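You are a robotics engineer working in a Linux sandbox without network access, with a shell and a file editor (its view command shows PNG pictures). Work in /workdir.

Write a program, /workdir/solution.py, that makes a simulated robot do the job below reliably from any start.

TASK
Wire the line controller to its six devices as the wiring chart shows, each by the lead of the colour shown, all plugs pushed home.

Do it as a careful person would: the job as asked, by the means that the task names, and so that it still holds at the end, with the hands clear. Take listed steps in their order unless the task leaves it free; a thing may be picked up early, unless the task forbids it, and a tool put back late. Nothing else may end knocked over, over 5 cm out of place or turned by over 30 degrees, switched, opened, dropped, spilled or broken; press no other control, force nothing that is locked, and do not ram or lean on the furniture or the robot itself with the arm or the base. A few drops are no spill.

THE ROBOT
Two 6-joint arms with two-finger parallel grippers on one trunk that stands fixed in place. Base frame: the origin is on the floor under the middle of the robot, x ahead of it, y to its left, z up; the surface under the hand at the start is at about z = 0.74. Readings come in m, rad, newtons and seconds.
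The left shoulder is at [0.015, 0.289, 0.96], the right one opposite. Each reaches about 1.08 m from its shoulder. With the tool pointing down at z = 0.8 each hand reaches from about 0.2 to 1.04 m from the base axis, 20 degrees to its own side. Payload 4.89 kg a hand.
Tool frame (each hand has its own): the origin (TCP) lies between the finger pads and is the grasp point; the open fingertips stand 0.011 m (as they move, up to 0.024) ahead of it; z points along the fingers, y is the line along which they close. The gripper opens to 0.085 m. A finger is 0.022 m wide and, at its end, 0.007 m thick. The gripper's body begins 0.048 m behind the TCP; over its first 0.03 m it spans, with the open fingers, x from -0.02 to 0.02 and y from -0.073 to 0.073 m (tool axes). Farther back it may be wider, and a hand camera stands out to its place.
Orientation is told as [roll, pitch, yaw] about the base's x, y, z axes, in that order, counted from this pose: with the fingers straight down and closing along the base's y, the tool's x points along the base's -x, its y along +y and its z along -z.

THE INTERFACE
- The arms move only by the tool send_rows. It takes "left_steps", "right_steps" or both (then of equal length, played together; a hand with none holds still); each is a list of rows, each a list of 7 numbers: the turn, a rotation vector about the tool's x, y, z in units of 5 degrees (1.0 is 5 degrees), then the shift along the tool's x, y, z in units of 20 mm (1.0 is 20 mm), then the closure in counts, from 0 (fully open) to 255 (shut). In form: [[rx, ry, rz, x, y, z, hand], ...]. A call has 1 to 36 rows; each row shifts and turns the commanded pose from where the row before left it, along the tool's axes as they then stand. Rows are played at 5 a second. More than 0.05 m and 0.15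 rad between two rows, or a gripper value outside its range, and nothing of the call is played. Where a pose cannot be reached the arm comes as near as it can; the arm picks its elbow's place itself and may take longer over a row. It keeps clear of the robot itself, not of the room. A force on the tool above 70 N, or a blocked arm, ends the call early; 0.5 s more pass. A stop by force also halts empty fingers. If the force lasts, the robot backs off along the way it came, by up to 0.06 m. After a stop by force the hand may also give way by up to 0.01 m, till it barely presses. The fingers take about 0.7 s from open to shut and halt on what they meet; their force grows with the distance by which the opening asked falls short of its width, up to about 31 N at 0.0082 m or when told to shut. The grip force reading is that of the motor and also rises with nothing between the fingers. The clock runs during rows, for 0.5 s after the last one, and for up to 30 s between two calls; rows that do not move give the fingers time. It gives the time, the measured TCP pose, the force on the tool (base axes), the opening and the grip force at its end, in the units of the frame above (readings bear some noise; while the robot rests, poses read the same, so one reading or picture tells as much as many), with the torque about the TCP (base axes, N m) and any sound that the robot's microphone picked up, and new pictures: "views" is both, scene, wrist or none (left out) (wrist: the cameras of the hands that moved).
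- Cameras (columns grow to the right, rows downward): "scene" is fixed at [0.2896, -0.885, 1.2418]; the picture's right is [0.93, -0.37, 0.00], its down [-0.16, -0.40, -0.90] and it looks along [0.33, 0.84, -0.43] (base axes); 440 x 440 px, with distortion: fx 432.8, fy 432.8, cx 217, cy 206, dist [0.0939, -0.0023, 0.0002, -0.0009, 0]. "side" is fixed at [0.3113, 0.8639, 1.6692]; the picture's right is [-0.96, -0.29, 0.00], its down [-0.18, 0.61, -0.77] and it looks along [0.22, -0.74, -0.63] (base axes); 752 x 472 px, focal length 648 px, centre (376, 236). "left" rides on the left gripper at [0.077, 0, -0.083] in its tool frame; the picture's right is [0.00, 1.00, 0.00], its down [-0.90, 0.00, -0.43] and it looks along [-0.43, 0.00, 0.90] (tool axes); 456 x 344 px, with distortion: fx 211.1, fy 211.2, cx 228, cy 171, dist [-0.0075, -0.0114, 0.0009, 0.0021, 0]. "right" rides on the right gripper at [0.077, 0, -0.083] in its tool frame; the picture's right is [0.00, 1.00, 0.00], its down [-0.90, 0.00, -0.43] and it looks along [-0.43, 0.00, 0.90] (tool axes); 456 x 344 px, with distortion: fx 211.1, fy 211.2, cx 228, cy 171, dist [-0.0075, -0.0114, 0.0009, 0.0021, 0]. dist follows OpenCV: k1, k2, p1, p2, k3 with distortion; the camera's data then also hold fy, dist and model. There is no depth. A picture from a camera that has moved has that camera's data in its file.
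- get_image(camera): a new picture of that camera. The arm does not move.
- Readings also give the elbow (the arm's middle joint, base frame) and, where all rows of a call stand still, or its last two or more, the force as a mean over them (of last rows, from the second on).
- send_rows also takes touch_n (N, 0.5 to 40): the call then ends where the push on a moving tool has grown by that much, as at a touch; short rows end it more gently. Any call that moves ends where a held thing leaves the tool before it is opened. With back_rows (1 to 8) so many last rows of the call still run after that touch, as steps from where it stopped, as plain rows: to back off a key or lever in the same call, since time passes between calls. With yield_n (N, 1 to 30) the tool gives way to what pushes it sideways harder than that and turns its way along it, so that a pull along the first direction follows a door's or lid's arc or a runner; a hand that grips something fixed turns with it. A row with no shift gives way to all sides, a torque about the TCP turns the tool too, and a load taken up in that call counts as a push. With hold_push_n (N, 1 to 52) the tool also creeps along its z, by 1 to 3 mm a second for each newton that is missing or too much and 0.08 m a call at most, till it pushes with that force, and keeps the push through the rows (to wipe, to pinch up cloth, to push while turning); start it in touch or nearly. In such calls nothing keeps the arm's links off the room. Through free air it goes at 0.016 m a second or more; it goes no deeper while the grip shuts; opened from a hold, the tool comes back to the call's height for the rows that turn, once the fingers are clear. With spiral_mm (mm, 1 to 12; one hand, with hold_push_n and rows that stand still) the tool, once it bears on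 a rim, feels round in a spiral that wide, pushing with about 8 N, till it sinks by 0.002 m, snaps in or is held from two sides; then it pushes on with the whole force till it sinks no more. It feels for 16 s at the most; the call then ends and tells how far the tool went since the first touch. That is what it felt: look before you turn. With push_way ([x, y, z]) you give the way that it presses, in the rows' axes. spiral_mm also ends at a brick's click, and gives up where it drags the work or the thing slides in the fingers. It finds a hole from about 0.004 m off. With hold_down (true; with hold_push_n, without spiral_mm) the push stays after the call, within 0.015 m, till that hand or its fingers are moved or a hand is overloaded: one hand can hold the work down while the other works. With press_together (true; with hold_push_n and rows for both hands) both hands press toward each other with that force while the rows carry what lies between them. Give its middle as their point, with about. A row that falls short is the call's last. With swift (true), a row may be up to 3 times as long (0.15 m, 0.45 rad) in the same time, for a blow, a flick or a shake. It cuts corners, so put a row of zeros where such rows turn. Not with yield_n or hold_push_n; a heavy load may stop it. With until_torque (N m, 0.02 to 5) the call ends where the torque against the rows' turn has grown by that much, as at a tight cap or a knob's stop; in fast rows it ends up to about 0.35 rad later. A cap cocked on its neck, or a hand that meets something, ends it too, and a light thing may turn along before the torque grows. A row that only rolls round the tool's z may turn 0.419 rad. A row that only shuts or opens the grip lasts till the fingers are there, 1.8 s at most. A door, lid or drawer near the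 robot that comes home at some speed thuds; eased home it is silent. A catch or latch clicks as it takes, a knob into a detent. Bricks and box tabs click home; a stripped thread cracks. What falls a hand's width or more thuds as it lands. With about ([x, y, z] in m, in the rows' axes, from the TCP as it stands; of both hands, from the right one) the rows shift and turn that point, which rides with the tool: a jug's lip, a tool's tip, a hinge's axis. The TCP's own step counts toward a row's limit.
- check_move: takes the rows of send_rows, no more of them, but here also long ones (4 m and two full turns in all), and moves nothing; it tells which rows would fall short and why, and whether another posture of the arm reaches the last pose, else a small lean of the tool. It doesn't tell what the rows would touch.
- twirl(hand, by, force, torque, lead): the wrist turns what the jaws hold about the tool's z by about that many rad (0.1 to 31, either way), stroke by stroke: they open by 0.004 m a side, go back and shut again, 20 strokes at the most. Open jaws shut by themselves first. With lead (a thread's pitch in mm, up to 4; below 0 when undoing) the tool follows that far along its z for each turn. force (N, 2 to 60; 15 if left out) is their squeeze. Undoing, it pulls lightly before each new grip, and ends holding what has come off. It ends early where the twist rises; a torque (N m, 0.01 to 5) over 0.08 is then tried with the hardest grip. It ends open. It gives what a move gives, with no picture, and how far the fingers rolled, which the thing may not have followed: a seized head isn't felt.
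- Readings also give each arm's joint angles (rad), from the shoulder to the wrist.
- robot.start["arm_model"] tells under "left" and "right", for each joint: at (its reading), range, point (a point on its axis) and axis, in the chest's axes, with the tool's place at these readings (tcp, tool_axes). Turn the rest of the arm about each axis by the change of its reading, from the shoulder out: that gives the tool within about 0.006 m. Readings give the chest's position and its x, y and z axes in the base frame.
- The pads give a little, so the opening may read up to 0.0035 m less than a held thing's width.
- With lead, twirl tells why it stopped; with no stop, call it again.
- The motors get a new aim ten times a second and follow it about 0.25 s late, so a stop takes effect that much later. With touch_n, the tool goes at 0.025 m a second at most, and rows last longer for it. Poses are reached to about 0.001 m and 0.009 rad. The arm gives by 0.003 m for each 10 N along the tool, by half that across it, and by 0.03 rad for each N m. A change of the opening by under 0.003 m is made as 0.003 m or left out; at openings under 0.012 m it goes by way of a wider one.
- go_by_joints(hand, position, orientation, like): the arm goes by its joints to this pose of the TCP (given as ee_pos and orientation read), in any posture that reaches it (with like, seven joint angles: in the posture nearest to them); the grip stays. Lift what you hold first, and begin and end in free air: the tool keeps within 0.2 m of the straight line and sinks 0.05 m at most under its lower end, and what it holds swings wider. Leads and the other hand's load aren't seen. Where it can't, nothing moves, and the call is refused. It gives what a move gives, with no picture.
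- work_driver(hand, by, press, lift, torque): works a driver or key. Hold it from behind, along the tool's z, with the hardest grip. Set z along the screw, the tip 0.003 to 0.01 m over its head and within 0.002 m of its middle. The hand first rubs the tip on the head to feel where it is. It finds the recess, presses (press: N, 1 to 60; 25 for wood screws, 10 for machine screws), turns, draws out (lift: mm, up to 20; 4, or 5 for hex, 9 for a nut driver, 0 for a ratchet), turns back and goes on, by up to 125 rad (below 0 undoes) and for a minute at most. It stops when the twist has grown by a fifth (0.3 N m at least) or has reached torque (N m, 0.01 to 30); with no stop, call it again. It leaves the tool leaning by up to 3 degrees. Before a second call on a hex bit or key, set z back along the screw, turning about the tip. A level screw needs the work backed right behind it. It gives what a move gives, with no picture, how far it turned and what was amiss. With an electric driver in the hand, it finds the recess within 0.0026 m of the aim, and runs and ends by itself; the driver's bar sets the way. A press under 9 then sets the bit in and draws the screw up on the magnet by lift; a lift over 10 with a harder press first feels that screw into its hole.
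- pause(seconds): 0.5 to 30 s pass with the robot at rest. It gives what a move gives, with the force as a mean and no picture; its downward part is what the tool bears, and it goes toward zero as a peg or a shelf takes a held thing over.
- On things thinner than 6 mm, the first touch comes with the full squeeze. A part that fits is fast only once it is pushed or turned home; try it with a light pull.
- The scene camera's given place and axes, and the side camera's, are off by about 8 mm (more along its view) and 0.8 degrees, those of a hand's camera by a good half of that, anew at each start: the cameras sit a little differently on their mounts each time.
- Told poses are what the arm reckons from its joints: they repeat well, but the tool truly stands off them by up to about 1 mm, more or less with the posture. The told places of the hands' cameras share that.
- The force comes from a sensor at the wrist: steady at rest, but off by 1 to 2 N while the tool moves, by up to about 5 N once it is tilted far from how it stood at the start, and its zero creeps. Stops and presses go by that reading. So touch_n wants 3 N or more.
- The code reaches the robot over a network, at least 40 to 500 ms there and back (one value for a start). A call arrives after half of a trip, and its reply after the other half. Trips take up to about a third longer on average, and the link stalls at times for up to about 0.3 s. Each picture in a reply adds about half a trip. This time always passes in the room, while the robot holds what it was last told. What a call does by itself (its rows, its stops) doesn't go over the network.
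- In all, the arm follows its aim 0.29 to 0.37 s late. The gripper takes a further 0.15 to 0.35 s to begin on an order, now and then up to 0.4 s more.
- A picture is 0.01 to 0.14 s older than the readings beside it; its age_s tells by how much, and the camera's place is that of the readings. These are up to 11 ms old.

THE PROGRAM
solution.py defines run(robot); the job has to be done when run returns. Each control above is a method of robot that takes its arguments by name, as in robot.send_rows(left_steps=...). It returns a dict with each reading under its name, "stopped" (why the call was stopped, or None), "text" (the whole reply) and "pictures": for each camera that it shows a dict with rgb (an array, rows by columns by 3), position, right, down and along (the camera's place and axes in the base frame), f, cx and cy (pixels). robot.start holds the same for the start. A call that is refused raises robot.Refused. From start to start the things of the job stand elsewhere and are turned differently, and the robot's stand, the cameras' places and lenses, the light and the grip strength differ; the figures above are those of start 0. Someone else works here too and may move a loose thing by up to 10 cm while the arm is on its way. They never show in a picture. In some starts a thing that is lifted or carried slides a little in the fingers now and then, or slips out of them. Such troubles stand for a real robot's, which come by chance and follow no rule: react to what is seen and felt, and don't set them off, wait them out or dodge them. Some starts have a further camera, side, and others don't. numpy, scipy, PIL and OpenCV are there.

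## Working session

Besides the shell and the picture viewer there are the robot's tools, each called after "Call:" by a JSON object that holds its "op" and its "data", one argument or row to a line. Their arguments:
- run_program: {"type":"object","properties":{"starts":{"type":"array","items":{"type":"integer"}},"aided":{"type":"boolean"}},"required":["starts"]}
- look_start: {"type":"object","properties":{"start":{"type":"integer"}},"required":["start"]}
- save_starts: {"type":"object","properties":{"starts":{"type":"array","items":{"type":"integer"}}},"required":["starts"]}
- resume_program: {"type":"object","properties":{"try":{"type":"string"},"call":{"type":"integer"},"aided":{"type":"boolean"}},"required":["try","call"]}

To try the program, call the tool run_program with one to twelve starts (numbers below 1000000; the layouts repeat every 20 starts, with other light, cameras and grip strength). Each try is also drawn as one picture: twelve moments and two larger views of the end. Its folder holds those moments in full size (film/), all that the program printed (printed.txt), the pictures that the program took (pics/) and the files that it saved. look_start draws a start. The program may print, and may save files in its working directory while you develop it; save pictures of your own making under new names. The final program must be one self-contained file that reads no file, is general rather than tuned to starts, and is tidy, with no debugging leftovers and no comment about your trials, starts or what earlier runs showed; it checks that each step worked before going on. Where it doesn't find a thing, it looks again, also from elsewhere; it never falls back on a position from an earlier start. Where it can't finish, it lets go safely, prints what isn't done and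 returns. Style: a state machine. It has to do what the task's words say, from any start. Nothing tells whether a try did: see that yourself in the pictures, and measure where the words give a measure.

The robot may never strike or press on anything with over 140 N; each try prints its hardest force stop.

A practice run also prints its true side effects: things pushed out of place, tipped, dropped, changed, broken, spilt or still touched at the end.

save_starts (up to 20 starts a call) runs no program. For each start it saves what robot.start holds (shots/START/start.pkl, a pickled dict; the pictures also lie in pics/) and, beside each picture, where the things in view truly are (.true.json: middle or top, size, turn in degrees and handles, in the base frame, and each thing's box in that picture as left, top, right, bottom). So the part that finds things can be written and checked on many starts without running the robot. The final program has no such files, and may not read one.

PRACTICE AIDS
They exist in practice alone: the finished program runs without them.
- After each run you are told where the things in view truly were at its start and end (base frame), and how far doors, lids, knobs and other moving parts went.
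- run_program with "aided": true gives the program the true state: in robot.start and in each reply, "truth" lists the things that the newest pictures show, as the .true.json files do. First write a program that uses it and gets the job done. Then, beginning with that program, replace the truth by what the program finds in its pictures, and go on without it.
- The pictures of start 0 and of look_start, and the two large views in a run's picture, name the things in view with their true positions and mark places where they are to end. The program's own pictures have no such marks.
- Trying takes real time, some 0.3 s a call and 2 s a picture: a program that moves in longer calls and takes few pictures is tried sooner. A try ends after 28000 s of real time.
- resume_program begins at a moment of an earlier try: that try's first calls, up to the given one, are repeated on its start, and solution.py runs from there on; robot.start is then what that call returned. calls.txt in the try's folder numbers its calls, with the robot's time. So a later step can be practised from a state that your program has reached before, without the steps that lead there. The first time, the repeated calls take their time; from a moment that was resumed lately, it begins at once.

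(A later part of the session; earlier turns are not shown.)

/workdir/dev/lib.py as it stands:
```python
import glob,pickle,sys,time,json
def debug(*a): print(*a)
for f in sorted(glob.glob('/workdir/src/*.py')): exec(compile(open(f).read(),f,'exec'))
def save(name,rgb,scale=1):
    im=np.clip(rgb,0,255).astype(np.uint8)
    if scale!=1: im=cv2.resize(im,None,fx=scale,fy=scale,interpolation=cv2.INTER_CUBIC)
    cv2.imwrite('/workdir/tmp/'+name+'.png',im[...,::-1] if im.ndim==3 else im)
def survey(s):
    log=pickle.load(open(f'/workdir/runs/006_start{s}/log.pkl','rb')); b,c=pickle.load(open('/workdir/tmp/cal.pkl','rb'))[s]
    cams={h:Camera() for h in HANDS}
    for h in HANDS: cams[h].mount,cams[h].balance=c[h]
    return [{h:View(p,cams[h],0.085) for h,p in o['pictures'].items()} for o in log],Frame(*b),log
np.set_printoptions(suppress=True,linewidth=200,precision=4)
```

```bash
cd /workdir && cat src/c_board.py src/e_chart.py && python dev/brief.py 013_start0 013_start1
```

```text
# ---------------------------------------------------------------- the board

class Frame:
    """An upright frame that stands on the bench."""

    def __init__(self, x, y, z, yaw):
        self.origin, self.yaw = np.array([x, y, z]), yaw
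        self.axes = turn_z(yaw)

    def to_base(self, points):
        return np.asarray(points) @ self.axes.T + self.origin

    def to_local(self, points):
        return (np.asarray(points) - self.origin) @ self.axes


def spot_board(views):
    """Rough pose of the board: a dark controller and a row of devices on a light plate."""
    step, reach = 0.004, 0.2
    area = (0.25, 1.15, -0.6, 0.6)
    layers = []
    for z, measure in ((0.0, 'green'), (DEVICE_TOP, 'green'), (0.005, 'light'), (PORT_TOP, 'slate')):
        points = grid(area, BENCH_Z + z, step)
        total, count = np.zeros(points.shape[:2], np.float32), np.full(points.shape[:2], 1e-3, np.float32)
        for view in views:
            rgb, seen = view.sample(points)
            level = np.percentile(view.rgb[view.free > 0].min(axis=1), 97)
            green = greenness(rgb)
            value = {'green': green > 0.5,
                     'light': rgb.min(axis=2) > 0.55 * level,
                     'slate': (green < 0.5) & (rgb.max(axis=2) < 0.65 * level) & (rgb[..., 2] > 1.1 * rgb[..., 0])}
            total += (2.0 * value[measure] - 1) * seen
            count += seen
        layers.append(total / count)
    patch = grid((-reach, reach + step / 2, -reach, reach + step / 2), 0.0, step)
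    best = (-1.0, None)
    for yaw in np.radians(np.arange(-30, 30.1, 1.5)):
        local = patch @ turn_z(yaw)
        trough = within(local, (0.035, 0.06, -0.15, 0.15))
        stencils = (1.0 * (within(local, PLATE, 0.025) & (local[..., 0] < 0.15)) - 2.0 * within(local, PLATE, 0.01)
                    + 1.0 * within(local, (-0.07, 0.17, -0.147, 0.147), 0.005),
                    -1.0 * within(local, DEVICE_ROW, -0.004),
                    1.0 * trough - 1.0 * within(local, CONTROLLER, -0.015),
                    2.0 * within(local, CONTROLLER) - 1.0 * within(local, (0.095, 0.154, -0.129, 0.129), 0.012))
        score = sum(cv2.matchTemplate(layer, (stencil / np.abs(stencil).sum()).astype(np.float32), cv2.TM_CCORR)
                    for layer, stencil in zip(layers, stencils)) / len(layers)
        i, j = np.unravel_index(score.argmax(), score.shape)
        if score[i, j] > best[0]:
            best = (score[i, j], Frame(area[0] + reach + i * step, area[2] + reach + j * step, BENCH_Z, yaw))
    return best[1] if best[0] > 0.45 else None


def socket_response(view, board, index, reach):
    """How much each spot within reach of a socket's supposed place looks like a small disc on a plain top."""
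    step, pad = 0.0005, 14
    half = int(round(reach / step)) + pad
    offsets = grid((-half * step, (half + 0.5) * step) * 2, 0.0, step)
    rgb, seen = view.sample(board.to_base(SOCKETS[index] + offsets))
    rgb = np.log(rgb + 25)
    radius = np.hypot(*np.mgrid[-pad:pad + 1, -pad:pad + 1]) * step

    def mean(image, inner, outer):
        kernel = np.clip((outer - radius) / step + 0.5, 0, 1) * np.clip((radius - inner) / step + 0.5, 0, 1)
        return cv2.filter2D(image, -1, (kernel / kernel.sum()).astype(np.float32))

    around, square = mean(rgb, 0.0045, 0.0068), (rgb * rgb).sum(axis=2)
    rough = mean(square, 0.0045, 0.0068) - (around * around).sum(axis=2)
    differs = mean(square, -1, 0.0034) + ((around - 2 * mean(rgb, -1, 0.0034)) * around).sum(axis=2)
    response = np.sqrt(np.maximum(differs, 0)) - 1.3 * np.sqrt(np.maximum(rough, 0))
    response[mean(seen.astype(np.float32), -1, 0.0068) < 0.999] = 0
    return response[pad:-pad, pad:-pad], offsets[pad:-pad, pad:-pad]


def centre_of_socket(view, board, index, offset):
    """Refine a socket's place to the point about which its picture is symmetric; None where there is none."""
    rings = np.array([r * heading(a) for r in np.arange(0.001, 0.0051, 0.0005) for a in np.arange(12) * np.pi / 12])
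    image = np.log(cv2.GaussianBlur(view.rgb, (0, 0), 0.6) + 25)
    for step in (0.0004, 0.0001):
        trials = offset + grid((-4 * step, 4.5 * step) * 2, 0.0, step).reshape(-1, 1, 3)
        one, _ = view.sample(board.to_base(SOCKETS[index] + trials + rings), image)
        other, _ = view.sample(board.to_base(SOCKETS[index] + trials - rings), image)
        both = np.concatenate([one, other], axis=1)
        skew = ((one - other) ** 2).mean(axis=(1, 2)) / (both.var(axis=1).mean(axis=1) + 1e-5)
        offset = trials[skew.argmin(), 0]
    return board.to_base(SOCKETS[index] + offset) if skew.min() < 0.45 else None


def sight_sockets(view, board, reach):
    """Pixels of the sockets that a view shows, by index, when the board is known to within reach."""
    maps = [socket_response(view, board, index, reach + 0.003) for index in range(12)]
    offsets = maps[0][1]
    widened = [cv2.dilate(np.clip(response, 0, 0.15), np.ones((7, 7), np.uint8)) for response, _ in maps]
    best = (-1.0, None)
    for slant in np.linspace(-1, 1, 9) * reach * 4:
        shifts = slant * np.cross(UP, SOCKETS - SOCKETS.mean(axis=0))
        total = sum(np.roll(response, -np.round(shift[:2] / 0.0005).astype(int), (0, 1))
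                    for response, shift in zip(widened, shifts))
        total = cv2.blur(total, (5, 5))
        if total.max() > best[0]:
            best = (total.max(), offsets[np.unravel_index(total.argmax(), total.shape)] + shifts)
    sightings = {}
    for index, ((response, _), expected) in enumerate(zip(maps, best[1])):
        response = response * (np.linalg.norm(offsets - expected, axis=2) < 0.004)
        if response.max() > 0.04:
            point = centre_of_socket(view, board, index, offsets[np.unravel_index(response.argmax(), response.shape)])
            if point is not None:
                sightings[index] = view.project(point)
    return sightings


def calibrate(views, board):
    """Fit the board's pose and the camera's mount to the sockets in views from several sides."""
    camera = views[0].camera
    prior = np.array([0.004] * 3 + [0.008] * 3)
    for reach in (0.014, 0.003):
        sightings = [(view, sight_sockets(view, board, reach)) for view in views]
        sightings = [(view, list(found), np.array(list(found.values()))) for view, found in sightings if len(found) > 3]
        if len(sightings) < 3:
            return None

        def misses(x):
            sockets = Frame(*x[:4]).to_base(SOCKETS)
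            return np.concatenate([view.project(sockets[indices], x[4:]) - pixels
                                   for view, indices, pixels in sightings])

        fit = least_squares(lambda x: np.r_[misses(x).ravel(), 0.4 * x[4:] / prior, 0.4 * (x[2] - BENCH_Z) / 0.0003],
                            np.r_[board.origin, board.yaw, camera.mount], loss='soft_l1', f_scale=0.4, x_scale=1e-3)
        board, camera.mount = Frame(*fit.x[:4]), fit.x[4:]
    errors = np.linalg.norm(misses(fit.x), axis=1)
    debug('calibration', len(errors), [len(s[1]) for s in sightings], np.percentile(errors, [50, 90, 100]).round(2), (fit.x * 1000).round(1))  # DEV
    return board if (errors < 1.0).sum() >= 22 else None


# ---------------------------------------------------------------- the chart

CHART_LEAN, CHART_HALF_WIDTH = np.radians(30), 0.214
CHART_ROWS = 0.2265 - 0.0397 * np.arange(6)


def chart_spots(ups, lefts):
    """Points of each of the chart's rows, in its own frame: origin under its middle, x away from the reader."""
    up, left = np.moveaxis(stencil(ups, lefts) + np.c_[CHART_ROWS, 0 * CHART_ROWS][:, None], -1, 0)
    return np.stack([up * np.sin(CHART_LEAN), left, 0.002 + up * np.cos(CHART_LEAN)], -1)


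def locate_chart(view, board):
    """Pose of the chart behind the board, from the pattern of its port badges and lead bars."""
    inked = np.hstack([chart_spots((-9, 0, 9), (155, 181)), chart_spots((-8.5,), (130, 60, -10))]).reshape(-1, 3)
    blank = np.hstack([chart_spots((-19, 19), (168,)), chart_spots((0,), (195,)), chart_spots((8,), (140, -20)),
                       chart_spots((-19,), (130, -10))]).reshape(-1, 3)
    paper = view.rgb.min(axis=2)
    ink = ramp(paper / np.percentile(paper[view.free > 0], 93), 0.8, 0.45).astype(np.float32)
    pose, score = np.array([0.25, 0.0, 0.0]), 0.0
    for blur, steps, counts in ((1.5, (0.006, 0.008, 0.04), (15, 32, 5)), (0.7, (0.0015, 0.002, 0.01), (4, 4, 4))):
        image = cv2.GaussianBlur(ink, (0, 0), blur)
        xs, ys, yaws = (value + step * np.arange(-n, n + 1) for value, step, n in zip(pose, steps, counts))
        places = np.array([[x, y, 0.0] for x in xs for y in ys])
        score = -1.0
        for yaw in yaws:
            points = places[:, None] + np.vstack([inked, blank]) @ turn_z(yaw).T
            values, seen = view.sample(board.to_base(points), image)
            values[~seen] = 0.5
            scores = values[:, :len(inked)].mean(axis=1) - values[:, len(inked):].mean(axis=1)
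            if scores.max() > score:
                score, pose = scores.max(), np.r_[places[scores.argmax(), :2], yaw]
    debug('chart', pose, score)  # DEV
    return Frame(*board.to_base([*pose[:2], 0.0]), board.yaw + pose[2]) if score > 0.55 else None


def match_colours(these, those):
    """For each of these colours, the index of its match among those; None unless the match is clear."""
    def signature(colours):
        logs = np.log(np.asarray(colours) / np.mean(colours) + 0.25)
        return logs - 0.5 * logs.mean(axis=1, keepdims=True)

    costs = np.linalg.norm(signature(these)[:, None] - signature(those), axis=2)
    match = linear_sum_assignment(costs)[1]
    own = costs[np.arange(len(match)), match]
    swaps = costs[:, match] + costs[:, match].T - own - own[:, None]
    debug('match', own.max().round(2), np.sort(swaps, axis=None)[len(match)].round(2))  # DEV
    return match if own.max() < 0.6 and np.sort(swaps, axis=None)[len(match)] > 0.08 else None


def median_colours(views, patches):
    """The colour of each patch of points; None if one of them is hidden."""
    rgb, seen = (np.concatenate(part, axis=1) for part in zip(*(view.sample(patches) for view in views)))
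    if seen.mean(axis=1).min() < 0.3:
        return None
    return np.array([np.median(row[shown], axis=0) for row, shown in zip(rgb, seen)])


def read_chart(view, chart, board_views, board):
    """For ports 1 to 6, the lead's colour and the index of the device whose housing has the swatch's colour."""
    bars = median_colours([view], chart.to_base(chart_spots((-8.5,), range(-15, 140, 10))))
    swatches = median_colours([view], chart.to_base(chart_spots((-7, 0, 7), (-37, -44, -51))))
    tops = np.pad(stencil((-10, -5, 0, 5, 10), (-17, -13, -9, 9, 13, 17)), ((0, 0), (0, 1)))
    housings = median_colours(board_views, board.to_base(SOCKETS[:6, None] + tops))
    if bars is None or swatches is None or housings is None:
        return None
    colours = match_colours(bars, [own for _, _, own in COLOURS.values()])
    devices = match_colours(swatches, housings)
    if colours is None or devices is None:
        return None
    return [(list(COLOURS)[colour], int(device)) for colour, device in zip(colours, devices)]


--- 013_start0
 find_board measure_board study_chart plan_work scan park ['blue']
68s #33 blue: take-r L[1.7 -0. 0.] 0.6 1.0 t-1.0 U lay_out @[0.3976 -0.5945 0.7469] -165 0.0
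117s #53 red: take-l L[1.4 -0.3 0.] -0.1 1.0 t0.2 U lay_out @[0.4576 -0.1945 0.7469] -90 0.02
165s #73 red: take-r L[-0.3 -2.1 0.] -1.4 0.99 t-1.0 S >device sl1.0 (6:3.4,4N) (16:6.7,20N) (19:8.0,23N) (6:8.1,-2N) (6:8.0,-2N) (16:7.8,19N) (19:8.2,24N) (6:8.2,-1N) (6:8.0,-0N) (16:12.5,10N 2.3,-0.7 F-2.4,-1.4*) leave_plug
243s #108 red: take-r L[-0.9 0.1 -0.] -0.2 1.0 t-1.0 S >port sl-2.4 (6:2.5,4N) (16:9.9,10N 0.4,-1.3 F0.3,-1.1*) leave_plug
291s #131 white: take-r L[-1. -0.1 0.] -3.8 0.98 t3.0
310s #139 white: take-r L[1.4 -0. 0.] 1.0 1.0 t4.6 U lay_out @[0.3976 -0.1345 0.7469] 90 0.02
351s #158 white: take-r L[0.4 1.5 0.] -0.6 1.0 t-1.0 S >device sl-0.2 (6:3.3,4N) (16:10.7,11N 1.1,-0.9 F1.3,-1.6*) leave_plug
411s #185 white: take-r L[-1.1 0.8 0.] 1.4 1.0 t-1.0 S >port sl-1.8 (6:2.9,5N) (16:10.4,12N 0.3,-1.3 F0.4,-0.3*) leave_plug
458s #208 blue: take-r L[-0.7 0.3 0.] -0.3 1.0 t-1.0 S >device sl-1.8 (6:3.3,5N) (16:10.3,13N 0.1,-0.9 F1.2,-1.4*) leave_plug
517s #234 blue: take-r L[-1.3 1.5 0.] -0.9 0.99 t-1.0 S >port sl-1.8 (6:2.5,6N) (16:8.3,17N) (19:8.3,23N) (6:6.2,2N) (6:6.0,1N) (16:8.4,16N) (19:8.4,23N) (6:6.2,2N) (6:5.8,2N) (16:8.2,18N) (19:8.9,24N) lay_out @[0.4176 -0.214 0.7469] 180 0.0
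600s #272 blue: take-r L[-2.8 1.2 0.] 4.0 0.94 t-0.8 S >port sl-0.4 (6:4.8,0N) (16:8.0,17N) (19:10.7,18N) (6:6.7,-0N) (6:6.4,0N) (16:11.1,12N) (19:12.6,15N) (6:6.7,-0N) (6:6.7,-0N) (16:13.0,9N) (19:13.9,12N) lay_out @[0.3957 -0.3166 0.7469] -160 0.07
680s #310 blue: take-r L[-3.4 1.1 -0.] -1.5 0.94 t-0.9 S >port sl-0.4 (6:4.8,0N) (16:5.3,21N) (19:8.6,22N) (6:5.9,-0N) (6:5.9,-0N) (16:9.5,14N) (19:11.5,17N) (6:6.6,-0N) (6:6.7,0N) (16:12.0,10N) (19:12.9,13N) lay_out @[0.4176 -0.214 0.7469] 180 0.0
761s #348 blue: take-r L[-2.8 2.4 0.] -3.4 0.94 t-1.0 S >port sl13.8 (6:5.3,1N) (16:6.0,21N) (19:9.2,21N) (6:6.9,0N) (6:6.2,0N) (16:10.4,14N) (19:12.0,16N) (6:6.8,-0N) (6:7.0,-0N) (16:12.5,11N) (19:13.6,13N) lay_out @[0.3957 -0.3166 0.7469] -160 0.07
841s #386 blue: take-r L[-3.6 0.7 0.] 0.5 0.93 t-0.9 S >port sl0.4 (6:5.6,1N) (16:6.6,21N) (19:10.7,20N) (6:7.1,-0N) (6:6.9,-0N) (16:11.0,12N) (19:12.5,17N) (6:7.4,-0N) (6:7.4,0N) (16:12.6,10N) (19:14.0,13N) lay_out @[0.4176 -0.214 0.7469] 180 0.0
923s #424 blue: take-r L[-2.9 2.2 0.] 1.3 0.93 t-1.1 S >port sl0.2 (6:4.8,-0N) (16:8.3,16N) (19:10.7,18N) (6:6.3,-0N) (6:6.4,-0N) (16:10.8,12N) (19:12.3,15N) (6:6.7,-0N) (6:6.7,-1N) (16:12.5,9N) (19:13.6,12N) lay_out @[0.4019 -0.1654 0.7469] 170 0.03
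1003s #462 blue: take-r L[-0.3 0.7 0.] 0.3 1.0 t-1.0 S >port sl-1.4 (6:3.6,6N) (16:11.3,12N -0.1,-1.3 F0.4,-1.6*) leave_plug
1050s #485 yellow: take-r L[-1.5 0.2 0.] -2.3 0.99 t-0.8 S >device sl-0.6 (6:3.2,5N) (16:8.0,16N) (19:8.9,20N) (6:6.7,3N) (6:6.1,2N) (16:6.9,19N) (19:9.8,20N) (6:8.0,-2N) (6:5.8,1N) (16:10.0,14N) (19:11.5,18N) lay_out @[0.4576 -0.1345 0.7469] 90 0.0
1152s #529 yellow: take-r L[-1.5 1. -0.] 0.7 1.0 t-1.0 S >device sl-0.8 (6:3.5,6N) (16:10.4,12N 0.9,-0.5 F0.1,-0.9*) leave_plug
1210s #555 yellow: take-r L[-1.1 1.3 -0.] 0.3 1.0 t-1.1 S >port sl-0.8 (6:2.6,4N) (16:10.5,11N 0.3,-1.4 F-0.3,-0.4*) leave_plug
1258s #578 purple: take-l L[1.3 -0.1 0.] 0.9 0.99 t0.3 U lay_out @[0.4176 -0.1945 0.7469] -90 0.02
1308s #598 purple: take-r L[-0.3 -1.6 0.] -0.2 0.99 t-0.9 S >device sl0.4 (6:3.7,5N) (16:7.3,20N) (19:8.3,25N) (6:8.4,-1N) (6:8.3,-2N) (16:8.2,20N) (19:8.4,24N) (6:8.4,-1N) (6:8.1,-1N) (16:9.0,20N) (19:12.6,18N 1.9,-1.1 F-2.7,-0.4*) leave_plug
1388s #634 purple: take-r L[-0.6 0.5 -0.] 0.1 1.0 t-0.7 S >port sl-2.0 (6:3.2,6N) (16:10.7,13N -0.2,-1.5 F0.9,-0.3*) leave_plug
1436s #657 orange: take-r L[-0.5 0.5 0.] 0.9 0.99 t-1.0 S >device sl-0.8 (6:3.1,4N) (16:10.7,11N 0.4,-0.9 F1.8,-1.1*) leave_plug
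1495s #683 orange: take-r L[-1.6 1.7 0.] -0.5 1.0 t-0.8 S >port sl-0.6 (6:3.3,3N) (16:6.5,21N) (19:8.3,22N) (6:7.2,-2N) (6:7.1,-3N) (16:7.2,19N) (19:8.4,23N) (6:5.3,1N) (6:5.2,2N) (16:8.9,17N) (19:9.3,22N) lay_out @[0.4176 -0.161 0.7469] 180 0.0
1578s #721 orange: take-r L[-3.1 -0.2 0.] -4.6 0.93 t-0.9 S >port sl0.6 (6:5.5,0N) (16:8.6,16N) (19:11.1,17N) (6:6.1,0N) (6:6.3,-0N) (16:12.1,11N) (19:13.9,13N) (6:6.8,-0N) (6:6.6,0N) (16:14.1,7N) (19:15.5,11N) lay_out @[0.3822 -0.2131 0.7469] -170 0.03
1658s #759 orange: take-r L[-0.3 -1.5 -0.] 0.3 0.99 t-0.9 S >port sl0.6 (6:3.5,5N) (16:10.9,12N -0.1,-1.4 F1.2,-0.5*) leave_plug finish
--- 013_start1
 find_board measure_board study_chart plan_work scan park ['orange']
58s #33 orange: take-r L[1.6 -0.4 0.] 0.3 1.0 t-0.9 U lay_out @[0.3993 -0.3838 0.7472] -165 0.0
97s #53 red: take-l L[-0.9 0.5 0.] -0.5 1.0 t0.0 S >device sl2.2 (6:3.3,6N) (16:10.4,12N 0.4,0.3 F-2.,-1.3*) leave_plug
147s #80 red: take-r L[1.2 1. 0.] 0.5 1.0 t-0.8 U lay_out @[0.4192 0.0427 0.7472] -180 0.0
179s #97 red: take-r L[-1.6 0.3 0.] -0.0 1.0 t-1.0 S >port sl0.6 (6:3.3,5N) (16:11.1,12N 0.,-0. F-2.5,5.*) leave_plug
217s #120 white: take-r L[2.3 0.3 0.] 359.0 0.99 t-0.8 U lay_out @[0.4792 0.0163 0.7472] 75 0.01
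258s #139 white: take-l L[0.7 1.7 0.] 0.2 1.0 t0.5 S >device sl1.2 (6:2.9,4N) (16:10.2,12N 0.3,0.4 F-0.3,-1.2*) leave_plug
309s #166 white: take-r L[-2.2 -0.7 0.] -1.6 1.0 t-0.8 S >port sl1.4 (6:3.2,5N) (16:10.7,10N -0.3,-0.5 F0.,3.1*) leave_plug
354s #190 blue: take-l L[-1. 0. -0.] -1.8 0.98 t0.1 S >device sl2.4 (6:3.0,5N) (16:10.3,10N 0.3,0.1 F-2.,-0.9*) leave_plug
408s #217 blue: take-r L[-1.6 -0.7 0.] 1.1 1.0 t-0.6 S >port sl1.2 (6:3.2,5N) (16:8.0,16N) (19:8.4,20N) (6:6.3,0N) (6:6.1,-0N) (16:8.0,16N) (19:8.8,19N) (6:6.3,1N) (6:6.3,1N) (16:8.1,17N) (19:8.5,22N) lay_out @[0.4192 -0.0633 0.7472] -180 0.0
482s #256 blue: take-r L[-1.2 -0.4 0.] -1.2 1.0 t-0.7 S >port sl0.4 (6:2.8,5N) (16:10.4,11N 0.3,0.1 F-0.1,2.8*) leave_plug
520s #279 yellow: take-r L[-1.1 0.2 -0.] -1.7 1.0 t-0.8 S >device sl0.8 (6:3.1,5N) (16:10.4,12N 0.5,-0.2 F0.2,-2.9*) leave_plug
570s #305 yellow: take-r L[-1.8 -0.6 0.] -2.0 1.0 t-0.8 S >port sl0.2 (6:3.1,6N) (16:7.5,16N) (19:8.0,21N) (6:7.1,-1N) (6:7.1,-2N) (16:7.7,16N) (19:8.2,21N) (6:7.2,-1N) (6:7.1,0N) (16:7.6,17N) (19:8.7,21N) lay_out @[0.4192 0.0957 0.7472] -180 0.0
641s #343 yellow: take-r L[-2.6 -1.4 0.] -0.6 0.96 t-0.9 S >port sl2.2 (6:4.9,2N) (16:5.2,21N) (19:5.9,26N) (6:5.9,3N) (6:6.0,3N) (16:7.5,19N) (19:7.8,24N) (6:7.0,2N) (6:6.0,4N) (16:7.6,21N) (19:7.6,27N) lay_out @[0.3837 0.0436 0.7472] -170 0.03
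710s #381 yellow: take-r L[-2.4 -2.7 0.] 5.0 0.92 t-0.7 S >port sl3.6 (6:5.7,0N) (16:7.4,17N) (19:8.5,21N) (6:7.4,1N) (6:6.4,-0N) (16:8.9,15N) (19:10.3,19N) (6:6.9,0N) (6:7.1,0N) (16:7.9,19N) (19:8.3,23N) lay_out @[0.4231 0.1409 0.7472] 170 0.03
779s #419 yellow: take-r L[2.9 2.9 0.] -2.0 0.95
786s #424 yellow: take-l L[3.8 5.6 0.] -9.1 0.94
799s #430 yellow: take-l L[4.1 6.2 0.] -5.6 0.94
805s #435 yellow: take-l L[4.3 5.4 0.] -5.4 0.94
811s #440 yellow: take-l L[4. 5.3 0.] -5.0 0.94
816s #445 yellow: take-l L[3.6 5.5 0.] -7.9 0.92
822s #450 yellow:
```

```bash
cd /workdir && python dev/t_tilt.py 013_start0 013_start1 013_start3 013_start8; awk '/call 234$/,/call 272$/' runs/013_start0/log.txt | cut -c1-220
```

```text
t0 #84 red r n=10 ok  lying 0.748 82 [0.738, 0.757] | t83 ax0.5 x-1.3 y0.1 | t7 ax0.7 x-1.3 y0.8 | t7 ax0.9 x-2.0 y0.6
t0 #118 red r n=2 ok  lying 0.746 90 [0.739, 0.753] | t90 ax-1.5 x0.4 y0.2 | t1 ax-2.4 x0.7 y-0.1 | t1 ax-1.7 x-0.1 y0.5
t0 #168 whi r n=2 ok  lying 0.747 86 [0.739, 0.755] | t87 ax-0.7 x-0.7 y0.5 | t3 ax-0.9 x-0.4 y0.3 | t3 ax-0.7 x-0.6 y0.0
t0 #195 whi r n=2 ok  lying 0.746 90 [0.739, 0.753] | t90 ax-2.0 x0.2 y-0.2 | t0 ax-1.2 x0.3 y0.3 | t0 ax-2.1 x0.5 y-0.3
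t0 #218 blu r n=2 ok  lying 0.746 90 [0.739, 0.753] | t90 ax-1.9 x0.3 y-0.2 | t1 ax-1.8 x-0.1 y0.2 | t1 ax-1.2 x0.1 y-0.2
t0 #244 blu r n=11 BAD lying 0.749 78 [0.736, 0.761] | t78 ax-2.5 x-2.7 y0.2 | t12 ax-3.3 x-2.4 y0.4 | t12 ax-3.1 x-2.2 y0.1
t0 #282 blu r n=11 BAD lying 0.751 66 [0.734, 0.769] | t67 ax-3.1 x-5.1 y0.2 | t23 ax-3.6 x-4.9 y0.1 | t23 ax-3.4 x-4.6 y-0.3
t0 #320 blu r n=11 BAD lying 0.751 66 [0.734, 0.769] | t67 ax-3.3 x-5.2 y0.6 | t23 ax-3.2 x-5.2 y0.3 | t23 ax-2.9 x-5.2 y0.1
t0 #358 blu r n=11 BAD lying 0.751 66 [0.734, 0.769] | t67 ax-2.6 x-5.6 y0.3 | t23 ax-2.3 x-5.5 y0.0 | t23 ax-2.8 x-4.8 y-0.1
t0 #396 blu r n=11 BAD lying 0.751 66 [0.734, 0.769] | t67 ax-3.0 x-5.3 y-0.2 | t23 ax-2.3 x-4.9 y0.5 | t23 ax-2.4 x-5.2 y0.2
t0 #434 blu r n=11 BAD lying 0.751 66 [0.734, 0.769] | t66 ax-2.3 x-5.7 y0.2 | t23 ax-3.1 x-4.8 y0.2 | t23 ax-2.7 x-4.9 y-0.4
t0 #472 blu r n=2 ok  lying 0.746 90 [0.739, 0.754] | t90 ax-1.8 x0.1 y0.1 | t1 ax-1.6 x-0.4 y-0.2 | t1 ax-1.8 x0.5 y-0.0
t0 #495 yel r n=11 BAD lying 0.746 90 [0.74, 0.752] | t90 ax-1.1 x0.7 y0.1 | t1 ax-1.0 x0.3 y0.3 | t1 ax-0.8 x-0.5 y-0.0
t0 #539 yel r n=2 ok  lying 0.746 90 [0.738, 0.754] | t90 ax-1.1 x0.4 y0.0 | t1 ax-0.7 x-0.6 y0.3 | t1 ax-0.2 x-0.6 y0.0
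t0 #565 yel r n=2 ok  lying 0.746 90 [0.74, 0.753] | t90 ax-0.0 x-0.3 y-0.2 | t2 ax-0.1 x0.3 y-0.2 | t2 ax-0.4 x0.9 y-0.1
t0 #609 pur r n=11 ok  lying 0.748 84 [0.738, 0.757] | t83 ax-0.4 x-1.5 y-0.2 | t6 ax-0.1 x-1.4 y-0.1 | t6 ax0.2 x-1.7 y-0.2
t0 #644 pur r n=2 ok  lying 0.746 90 [0.738, 0.754] | t90 ax-1.3 x-0.6 y-0.2 | t1 ax-1.8 x0.6 y0.0 | t1 ax-2.2 x0.2 y-0.3
t0 #667 ora r n=2 ok 
t0 #693 ora r n=11 BAD
t0 #731 ora r n=11 BAD
t0 #769 ora r n=2 ok 
t1 #64 red l n=2 ok  lying 0.746 90 [0.74, 0.752] | t91 ax1.4 x-0.3 y-0.6 | t2 ax1.7 x-1.1 y0.0 | t2 ax1.1 x-0.9 y0.1
t1 #107 red r n=2 ok  lying 0.746 90 [0.739, 0.753] | t90 ax-0.6 x0.7 y0.2 | t2 ax0.7 x-0.6 y0.1 | t1 ax1.0 x-0.8 y-0.3
t1 #150 whi l n=2 ok  lying 0.747 86 [0.739, 0.755] | t87 ax0.0 x0.4 y-0.2 | t3 ax0.8 x-1.3 y-0.2 | t3 ax0.8 x-1.7 y-0.4
t1 #177 whi r n=2 ok  lying 0.746 90 [0.739, 0.753] | t90 ax0.8 x0.9 y-0.4 | t2 ax1.7 x-0.4 y0.6 | t2 ax1.4 x-0.9 y0.1
t1 #201 blu l n=2 ok  lying 0.746 90 [0.74, 0.752] | t90 ax0.9 x0.7 y-0.6 | t2 ax2.0 x-0.6 y0.2 | t2 ax1.4 x-0.3 y-0.5
t1 #228 blu r n=11 BAD lying 0.746 90 [0.738, 0.754] | t90 ax1.0 x1.1 y-0.1 | t3 ax1.4 x-0.9 y-0.5 | t3 ax1.2 x-0.9 y-0.1
t1 #266 blu r n=2 ok  lying 0.746 90 [0.74, 0.752] | t90 ax0.3 x0.7 y-0.7 | t1 ax0.6 x-0.2 y-0.7 | t1 ax1.0 x-0.8 y-0.4
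t1 #289 yel r n=2 ok  lying 0.746 90 [0.74, 0.752] | t90 ax-0.5 x0.9 y-0.2 | t3 ax1.4 x0.3 y-0.6 | t3 ax1.0 x-0.6 y-0.8
t1 #315 yel r n=11 BAD lying 0.746 90 [0.739, 0.753] | t90 ax0.1 x1.1 y-0.1 | t2 ax-0.1 x-0.9 y0.1 | t2 ax0.7 x-0.8 y-0.4
t1 #353 yel r n=11 BAD lying 0.75 72 [0.735, 0.765] | t72 ax-0.7 x-3.8 y-0.2 | t17 ax-0.3 x-4.3 y0.0 | t17 ax0.3 x-4.8 y-0.5
t1 #391 yel r n=11 BAD lying 0.751 66 [0.735, 0.767] | t67 ax-0.3 x-4.7 y-0.7 | t23 ax0.0 x-5.6 y-0.4 | t23 ax0.1 x-5.6 y0.3
t3 #64 red l n=2 ok  lying 0.746 90 [0.74, 0.752] | t90 ax-0.6 x0.1 y0.1 | t1 ax0.0 x-0.4 y-0.6 | t1 ax-0.8 x-0.8 y0.2
t3 #91 red r n=11 BAD lying 0.746 90 [0.739, 0.753] | t89 ax0.7 x-0.1 y-0.1 | t0 ax1.8 x0.0 y-0.5 | t0 ax1.1 x-0.2 y0.1
t3 #129 red r n=11 BAD lying 0.751 66 [0.735, 0.767] | t67 ax-0.9 x-4.9 y0.2 | t19 ax-0.8 x-5.5 y-0.7 | t19 ax-0.7 x-5.8 y0.1
t3 #169 red r n=2 ok  lying 0.746 90 [0.738, 0.755] | t90 ax-0.9 x0.7 y0.2 | t2 ax-0.6 x0.8 y0.2 | t1 ax-0.2 x0.9 y-0.7
t3 #212 whi r n=2 ok  lying 0.747 88 [0.739, 0.754] | t85 ax1.2 x-1.9 y-0.4 | t4 ax-0.1 x-1.2 y-0.0 | t4 ax0.2 x-1.6 y-0.6
t3 #240 whi r n=2 ok  lying 0.747 92 [0.737, 0.756] | t92 ax1.4 x-0.9 y-0.5 | t3 ax0.7 x-0.3 y-0.2 | t2 ax1.1 x-1.0 y0.0
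t3 #268 blu r n=11 BAD lying 0.751 66 [0.734, 0.768] | t67 ax-0.6 x-5.6 y-0.0 | t22 ax-0.5 x-4.9 y-0.1 | t22 ax0.2 x-5.2 y0.0
t3 #312 blu r n=2 ok  lying 0.746 90 [0.739, 0.753] | t90 ax-0.6 x0.1 y0.1 | t1 ax-0.2 x-0.5 y-0.5 | t1 ax0.3 x-0.7 y-0.6
t3 #340 blu r n=2 ok  lying 0.746 90 [0.74, 0.752] | t90 ax1.2 x-0.1 y-0.2 | t1 ax1.0 x-0.5 y0.1 | t2 ax1.5 x-0.5 y-0.3
t3 #363 yel r n=2 ok  lying 0.746 90 [0.74, 0.752] | t90 ax0.7 x-0.4 y-0.3 | t1 ax0.6 x-0.3 y-0.7 | t1 ax1.3 x0.3 y-0.0
t3 #389 yel r n=7 ok  lying 0.746 90 [0.738, 0.755] | t90 ax0.5 x-0.3 y-0.5 | t1 ax0.3 x0.1 y-0.1 | t1 ax0.9 x-0.3 y-0.2
t3 #418 pur l n=3 ok  lying 0.746 90 [0.74, 0.752] | t90 ax0.3 x0.3 y-0.3 | t3 ax-0.4 x-0.4 y0.1 | t3 ax0.4 x0.1 y0.1
t3 #446 pur r n=2 ok  lying 0.746 90 [0.74, 0.752] | t90 ax0.9 x0.2 y-0.6 | t1 ax1.0 x0.4 y0.3 | t1 ax0.7 x0.2 y0.4
t8 #44 red l n=2 ok  lying 0.746 90 [0.74, 0.752] | t90 ax-0.1 x1.0 y0.9 | t1 ax0.4 x0.1 y0.3 | t1 ax0.6 x-0.2 y0.3
t8 #71 red r n=11 BAD lying 0.746 90 [0.739, 0.753] | t90 ax0.3 x0.6 y0.0 | t1 ax0.9 x-0.1 y-0.3 | t1 ax1.1 x0.1 y0.4
t8 #109 red r n=11 BAD lying 0.751 66 [0.735, 0.768] | t66 ax-1.5 x-5.2 y-0.4 | t24 ax-1.2 x-5.8 y0.1 | t24 ax-1.5 x-5.8 y-0.1
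t8 #149 red r n=2 ok  lying 0.746 90 [0.738, 0.755] | t90 ax0.1 x0.2 y-0.3 | t1 ax-0.1 x0.1 y-0.6 | t1 ax-0.2 x-0.7 y-0.4
t8 #172 whi r n=2 ok  lying 0.746 90 [0.74, 0.752] | t90 ax0.6 x0.4 y-0.1 | t1 ax0.1 x0.3 y-0.5 | t1 ax0.8 x0.2 y0.2
t8 #198 whi r n=3 ok  lying 0.746 90 [0.739, 0.753] | t90 ax1.0 x0.5 y-0.1 | t1 ax1.8 x-0.5 y-0.3 | t1 ax1.2 x0.1 y0.3
t8 #242 blu l n=10 ok  lying 0.748 80 [0.738, 0.759] | t79 ax0.1 x-1.9 y-0.4 | t10 ax0.4 x-2.8 y0.7 | t9 ax1.0 x-2.6 y0.7
t8 #277 blu r n=2 ok  lying 0.746 90 [0.738, 0.754] | t90 ax1.3 x0.6 y0.2 | t0 ax0.9 x0.3 y0.1 | t0 ax0.8 x-0.0 y-0.1
t8 #300 yel r n=2 ok  lying 0.746 90 [0.74, 0.752] | t90 ax0.4 x0.2 y-0.2 | t1 ax0.9 x0.2 y0.1 | t1 ax-0.3 x-0.3 y-0.2
t8 #326 yel r n=2 ok  lying 0.746 90 [0.738, 0.754] | t90 ax0.8 x0.5 y0.4 | t4 ax0.5 x-0.1 y-0.3 | t4 ax0.8 x-0.3 y0.1
t8 #350 pur l n=2 ok  lying 0.746 90 [0.74, 0.752] | t90 ax-0.4 x0.1 y1.1 | t1 ax0.9 x-0.5 y0.8 | t1 ax0.5 x-0.0 y0.4
t8 #377 pur r n=11 BAD lying 0.746 90 [0.738, 0.755] | t90 ax1.0 x-0.3 y-0.7 | t1 ax1.6 x0.2 y-0.4 | t0 ax1.5 x-0.3 y-0.4
t8 #435 pur r n=11 BAD lying 0.751 66 [0.735, 0.767] | t68 ax-3.1 x-5.1 y0.3 | t21 ax-3.0 x-5.0 y-0.2 | t21 ax-2.2 x-4.6 y0.3
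t8 #475 pur r n=11 BAD lying 0.746 90 [0.739, 0.753] | t90 ax-0.2 x0.7 y-0.0 | t2 ax-0.3 x0.2 y0.2 | t2 ax-0.5 x0.2 y0.2
[517] == next_plug blue right call 234
[517] == find_plug blue right call 234
   #235 522.4 r [ 0.4807 -0.1004  0.8904] y-30 t11 e[-0.3  0.1  0.2] F[-1.   0.7 -0.2] g0.0848  
[522] view 236
[522] option [ 0.4121 -0.0929  0.7469] 150 1.0 False 0.01 -0.49
[522] option [ 0.4121 -0.0929  0.7469] 150 1.0 True 0.01 -0.95
[522] == take_plug blue right call 236
   #237 526.1 r [ 0.4506 -0.1145  0.8242] y-30 t45 e[-0.2  0.4  0.3] F[-3.2  1.1 -0.7] g0.0208  
[526] view 238
[526] second look [-1.3  1.5  0. ] -0.9 0.99
   #239 528.4 r [ 0.4263 -0.1015  0.7835] y-30 t45 e[ 0.1 -0.6 -0.1] F[-3.4  1.1 -0.2] g0.0208  
   #240 531.8 r [ 0.4266 -0.1013  0.7646] y-30 t45 e[ 0.4 -0.4  5. ] F[-3.4  1.2  0.6] g0.0208 stopped in row 12 (right hand): the force on the tool change 
[532] touch at -1.0
   #241 533.1 r [ 0.4266 -0.1013  0.7646] y-30 t45 e[ 0.   0.  -0.5] F[-3.3  1.   0. ] g0.0208  
   #242 535.5 r [ 0.4267 -0.1013  0.7647] y-30 t45 e[0.1 0.  0.1] F[-3.   1.5  0. ] g0.0122  
[536] held [-0.0014 -0.      0.0252] [ 0.7067 -0.      0.7075]
   #243 537.2 r [ 0.4263 -0.1013  0.7951] y-30 t45 e[-0.4  0.   0.4] F[-3.2  1.2 -1. ] g0.0122  
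[537] view 244
[537] == carry_to_port blue right call 244
   #245 545.2 r [ 0.798  -0.1316  0.9555] y90 t-45 e[ 0.4 -0.1 -0.6] F[-2.8 -0.6 -0.9] g0.0122  
[545] peek lifted 246
[545] == push_in blue right call 246
   #247 547.8 r [ 0.7973 -0.1585  0.8795] y90 t-45 e[-0.3 -0.1  0. ] F[-2.5 -0.4 -0.5] g0.0122  
[548] view 248
[548] slide -0.0036 62.0 22.0
   #249 552.0 r [ 0.798  -0.1337  0.8307] y90 t-45 e[ 0.4 -0.3  0. ] F[-2.9 -0.5 -0.6] g0.0122  
[552] hover error [-0.1 -0.4  0.1]
[552] view 250
[552] try [0. 0. 0.]
   #251 554.0 r [ 0.798  -0.1337  0.8307] y90 t-45 e[ 0.4 -0.1  0.1] F[-2.9 -0.4 -0.6] g0.0122  
   #252 556.7 r [ 0.7968 -0.1336  0.825 ] y90 t-45 e[-0.8 -0.   2.9] F[-3.9 -0.6  5.9] g0.0122  
[557] press 8 0.0055 tip [ 0.2  0.8 -2.5] F [-0.1  1.   6.5] False
   #253 559.2 r [ 0.7987 -0.137   0.8192] y90 t-45 e[ 1.1 -3.4  7.6] F[-4.1 -8.  16.1] g0.0122  
[559] press 8 0.016 tip [-3.2 -1.4 -8.3] F [-7.5  1.2 16.7] False
   #254 561.3 r [ 0.7987 -0.1371  0.8191] y90 t-45 e[ 1.1 -3.5 10.5] F[-5.2 -8.3 22.2] g0.0122  
[561] press 8 0.019 tip [-3.2 -1.4 -8.3] F [-7.8  2.3 22.8] False
   #255 564.0 r [ 0.7983 -0.1366  0.8215] y90 t-45 e[ 0.7 -3.  -0.1] F[ 2.2 -6.   1. ] g0.0122  
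[564] press 8 0.006 tip [-3.2 -1.1 -6.2] F [-5.5 -5.1  1.6] False
   #256 566.0 r [ 0.7984 -0.1368  0.8216] y90 t-45 e[ 0.8 -1.2 -0. ] F[ 0.8 -3.3  0.7] g0.0122  
[566] press 8 0.006 tip [-3.3 -1.1 -6. ] F [-2.8 -3.7  1.3] False
   #257 568.4 r [ 0.7985 -0.1369  0.819 ] y90 t-45 e[ 0.9 -1.3  7.4] F[-2.8 -2.  15.2] g0.0122  
[568] press 8 0.016 tip [-2.9 -1.2 -8.4] F [-1.5 -0.1 15.8] False
   #258 570.6 r [ 0.7985 -0.1371  0.8189] y90 t-45 e[ 0.9 -1.5 10.3] F[-4.7 -3.  22.7] g0.0122  
[571] press 8 0.019 tip [-2.9 -1.2 -8.4] F [-2.5  1.8 23.3] False
   #259 573.3 r [ 0.7982 -0.1366  0.8215] y90 t-45 e[ 0.6 -3.  -0.1] F[ 1.7 -5.9  0.9] g0.0122  
[573] press 8 0.006 tip [-3.2 -1.  -6.2] F [-5.4 -4.6  1.5] False
   #260 575.3 r [ 0.7984 -0.1354  0.8219] y90 t-45 e[ 0.8 -3.8  0.3] F[-0.7 -7.5  1.8] g0.0122  
[575] press 8 0.006 tip [-2.1 -1.1 -5.8] F [-7.  -2.2  2.4] False
   #261 577.8 r [ 0.7984 -0.1353  0.8193] y90 t-45 e[ 0.8 -3.7  7.7] F[-3.3 -8.5 17.5] g0.0122  
[578] press 8 0.016 tip [-1.5 -1.1 -8.2] F [-8.   0.4 18.1] False
   #262 579.9 r [ 0.7985 -0.1356  0.8185] y90 t-45 e[ 0.9 -4.   9.9] F[-4.7 -8.  23.3] g0.0122  
[580] press 8 0.019 tip [-1.7 -1.2 -8.9] F [-7.5  1.8 23.9] False
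   #263 582.1 r [ 0.7968 -0.133   0.8292] y90 t-45 e[-0.8  0.6 -1.4] F[-2.6 -0.6 -1.2] g0.0122  
[582] view 264
[582] peek failed 265
   #266 585.4 r [ 0.7978 -0.1335  0.9276] y90 t-45 e[ 0.2  0.1 -0. ] F[-2.4 -0.1 -1.2] g0.0122  
[585] == lay_out blue right call 266
[585] lay at [ 0.4176 -0.214   0.7469] 180 0.0
   #267 592.0 r [ 0.4339 -0.214   0.7789] y-0 t45 e[-0.6  0.   1.2] F[-2.2  1.3 -0.6] g0.0122  
   #268 595.0 r [ 0.4344 -0.2142  0.7648] y-0 t45 e[-0.1 -0.2  5.1] F[-2.8  1.3  0.1] g0.0122 stopped in row 10 (right hand): the force on the tool change 
   #269 596.3 r [ 0.4342 -0.2143  0.7658] y-0 t45 e[-0.2 -0.1  0. ] F[-2.8  1.2 -0.6] g0.0122  
   #270 598.6 r [ 0.4342 -0.2142  0.7657] y-0 t45 e[ 0.   0.1 -0.1] F[-2.6  1.1 -0.5] g0.0205  
   #271 600.3 r [ 0.4348 -0.2147  0.88  ] y-0 t45 e[ 0.6 -0.5  0. ] F[-2.5  1.3 -0.9] g0.0205  
[600] peek laid 272
[600] == next_plug blue right call 272
```

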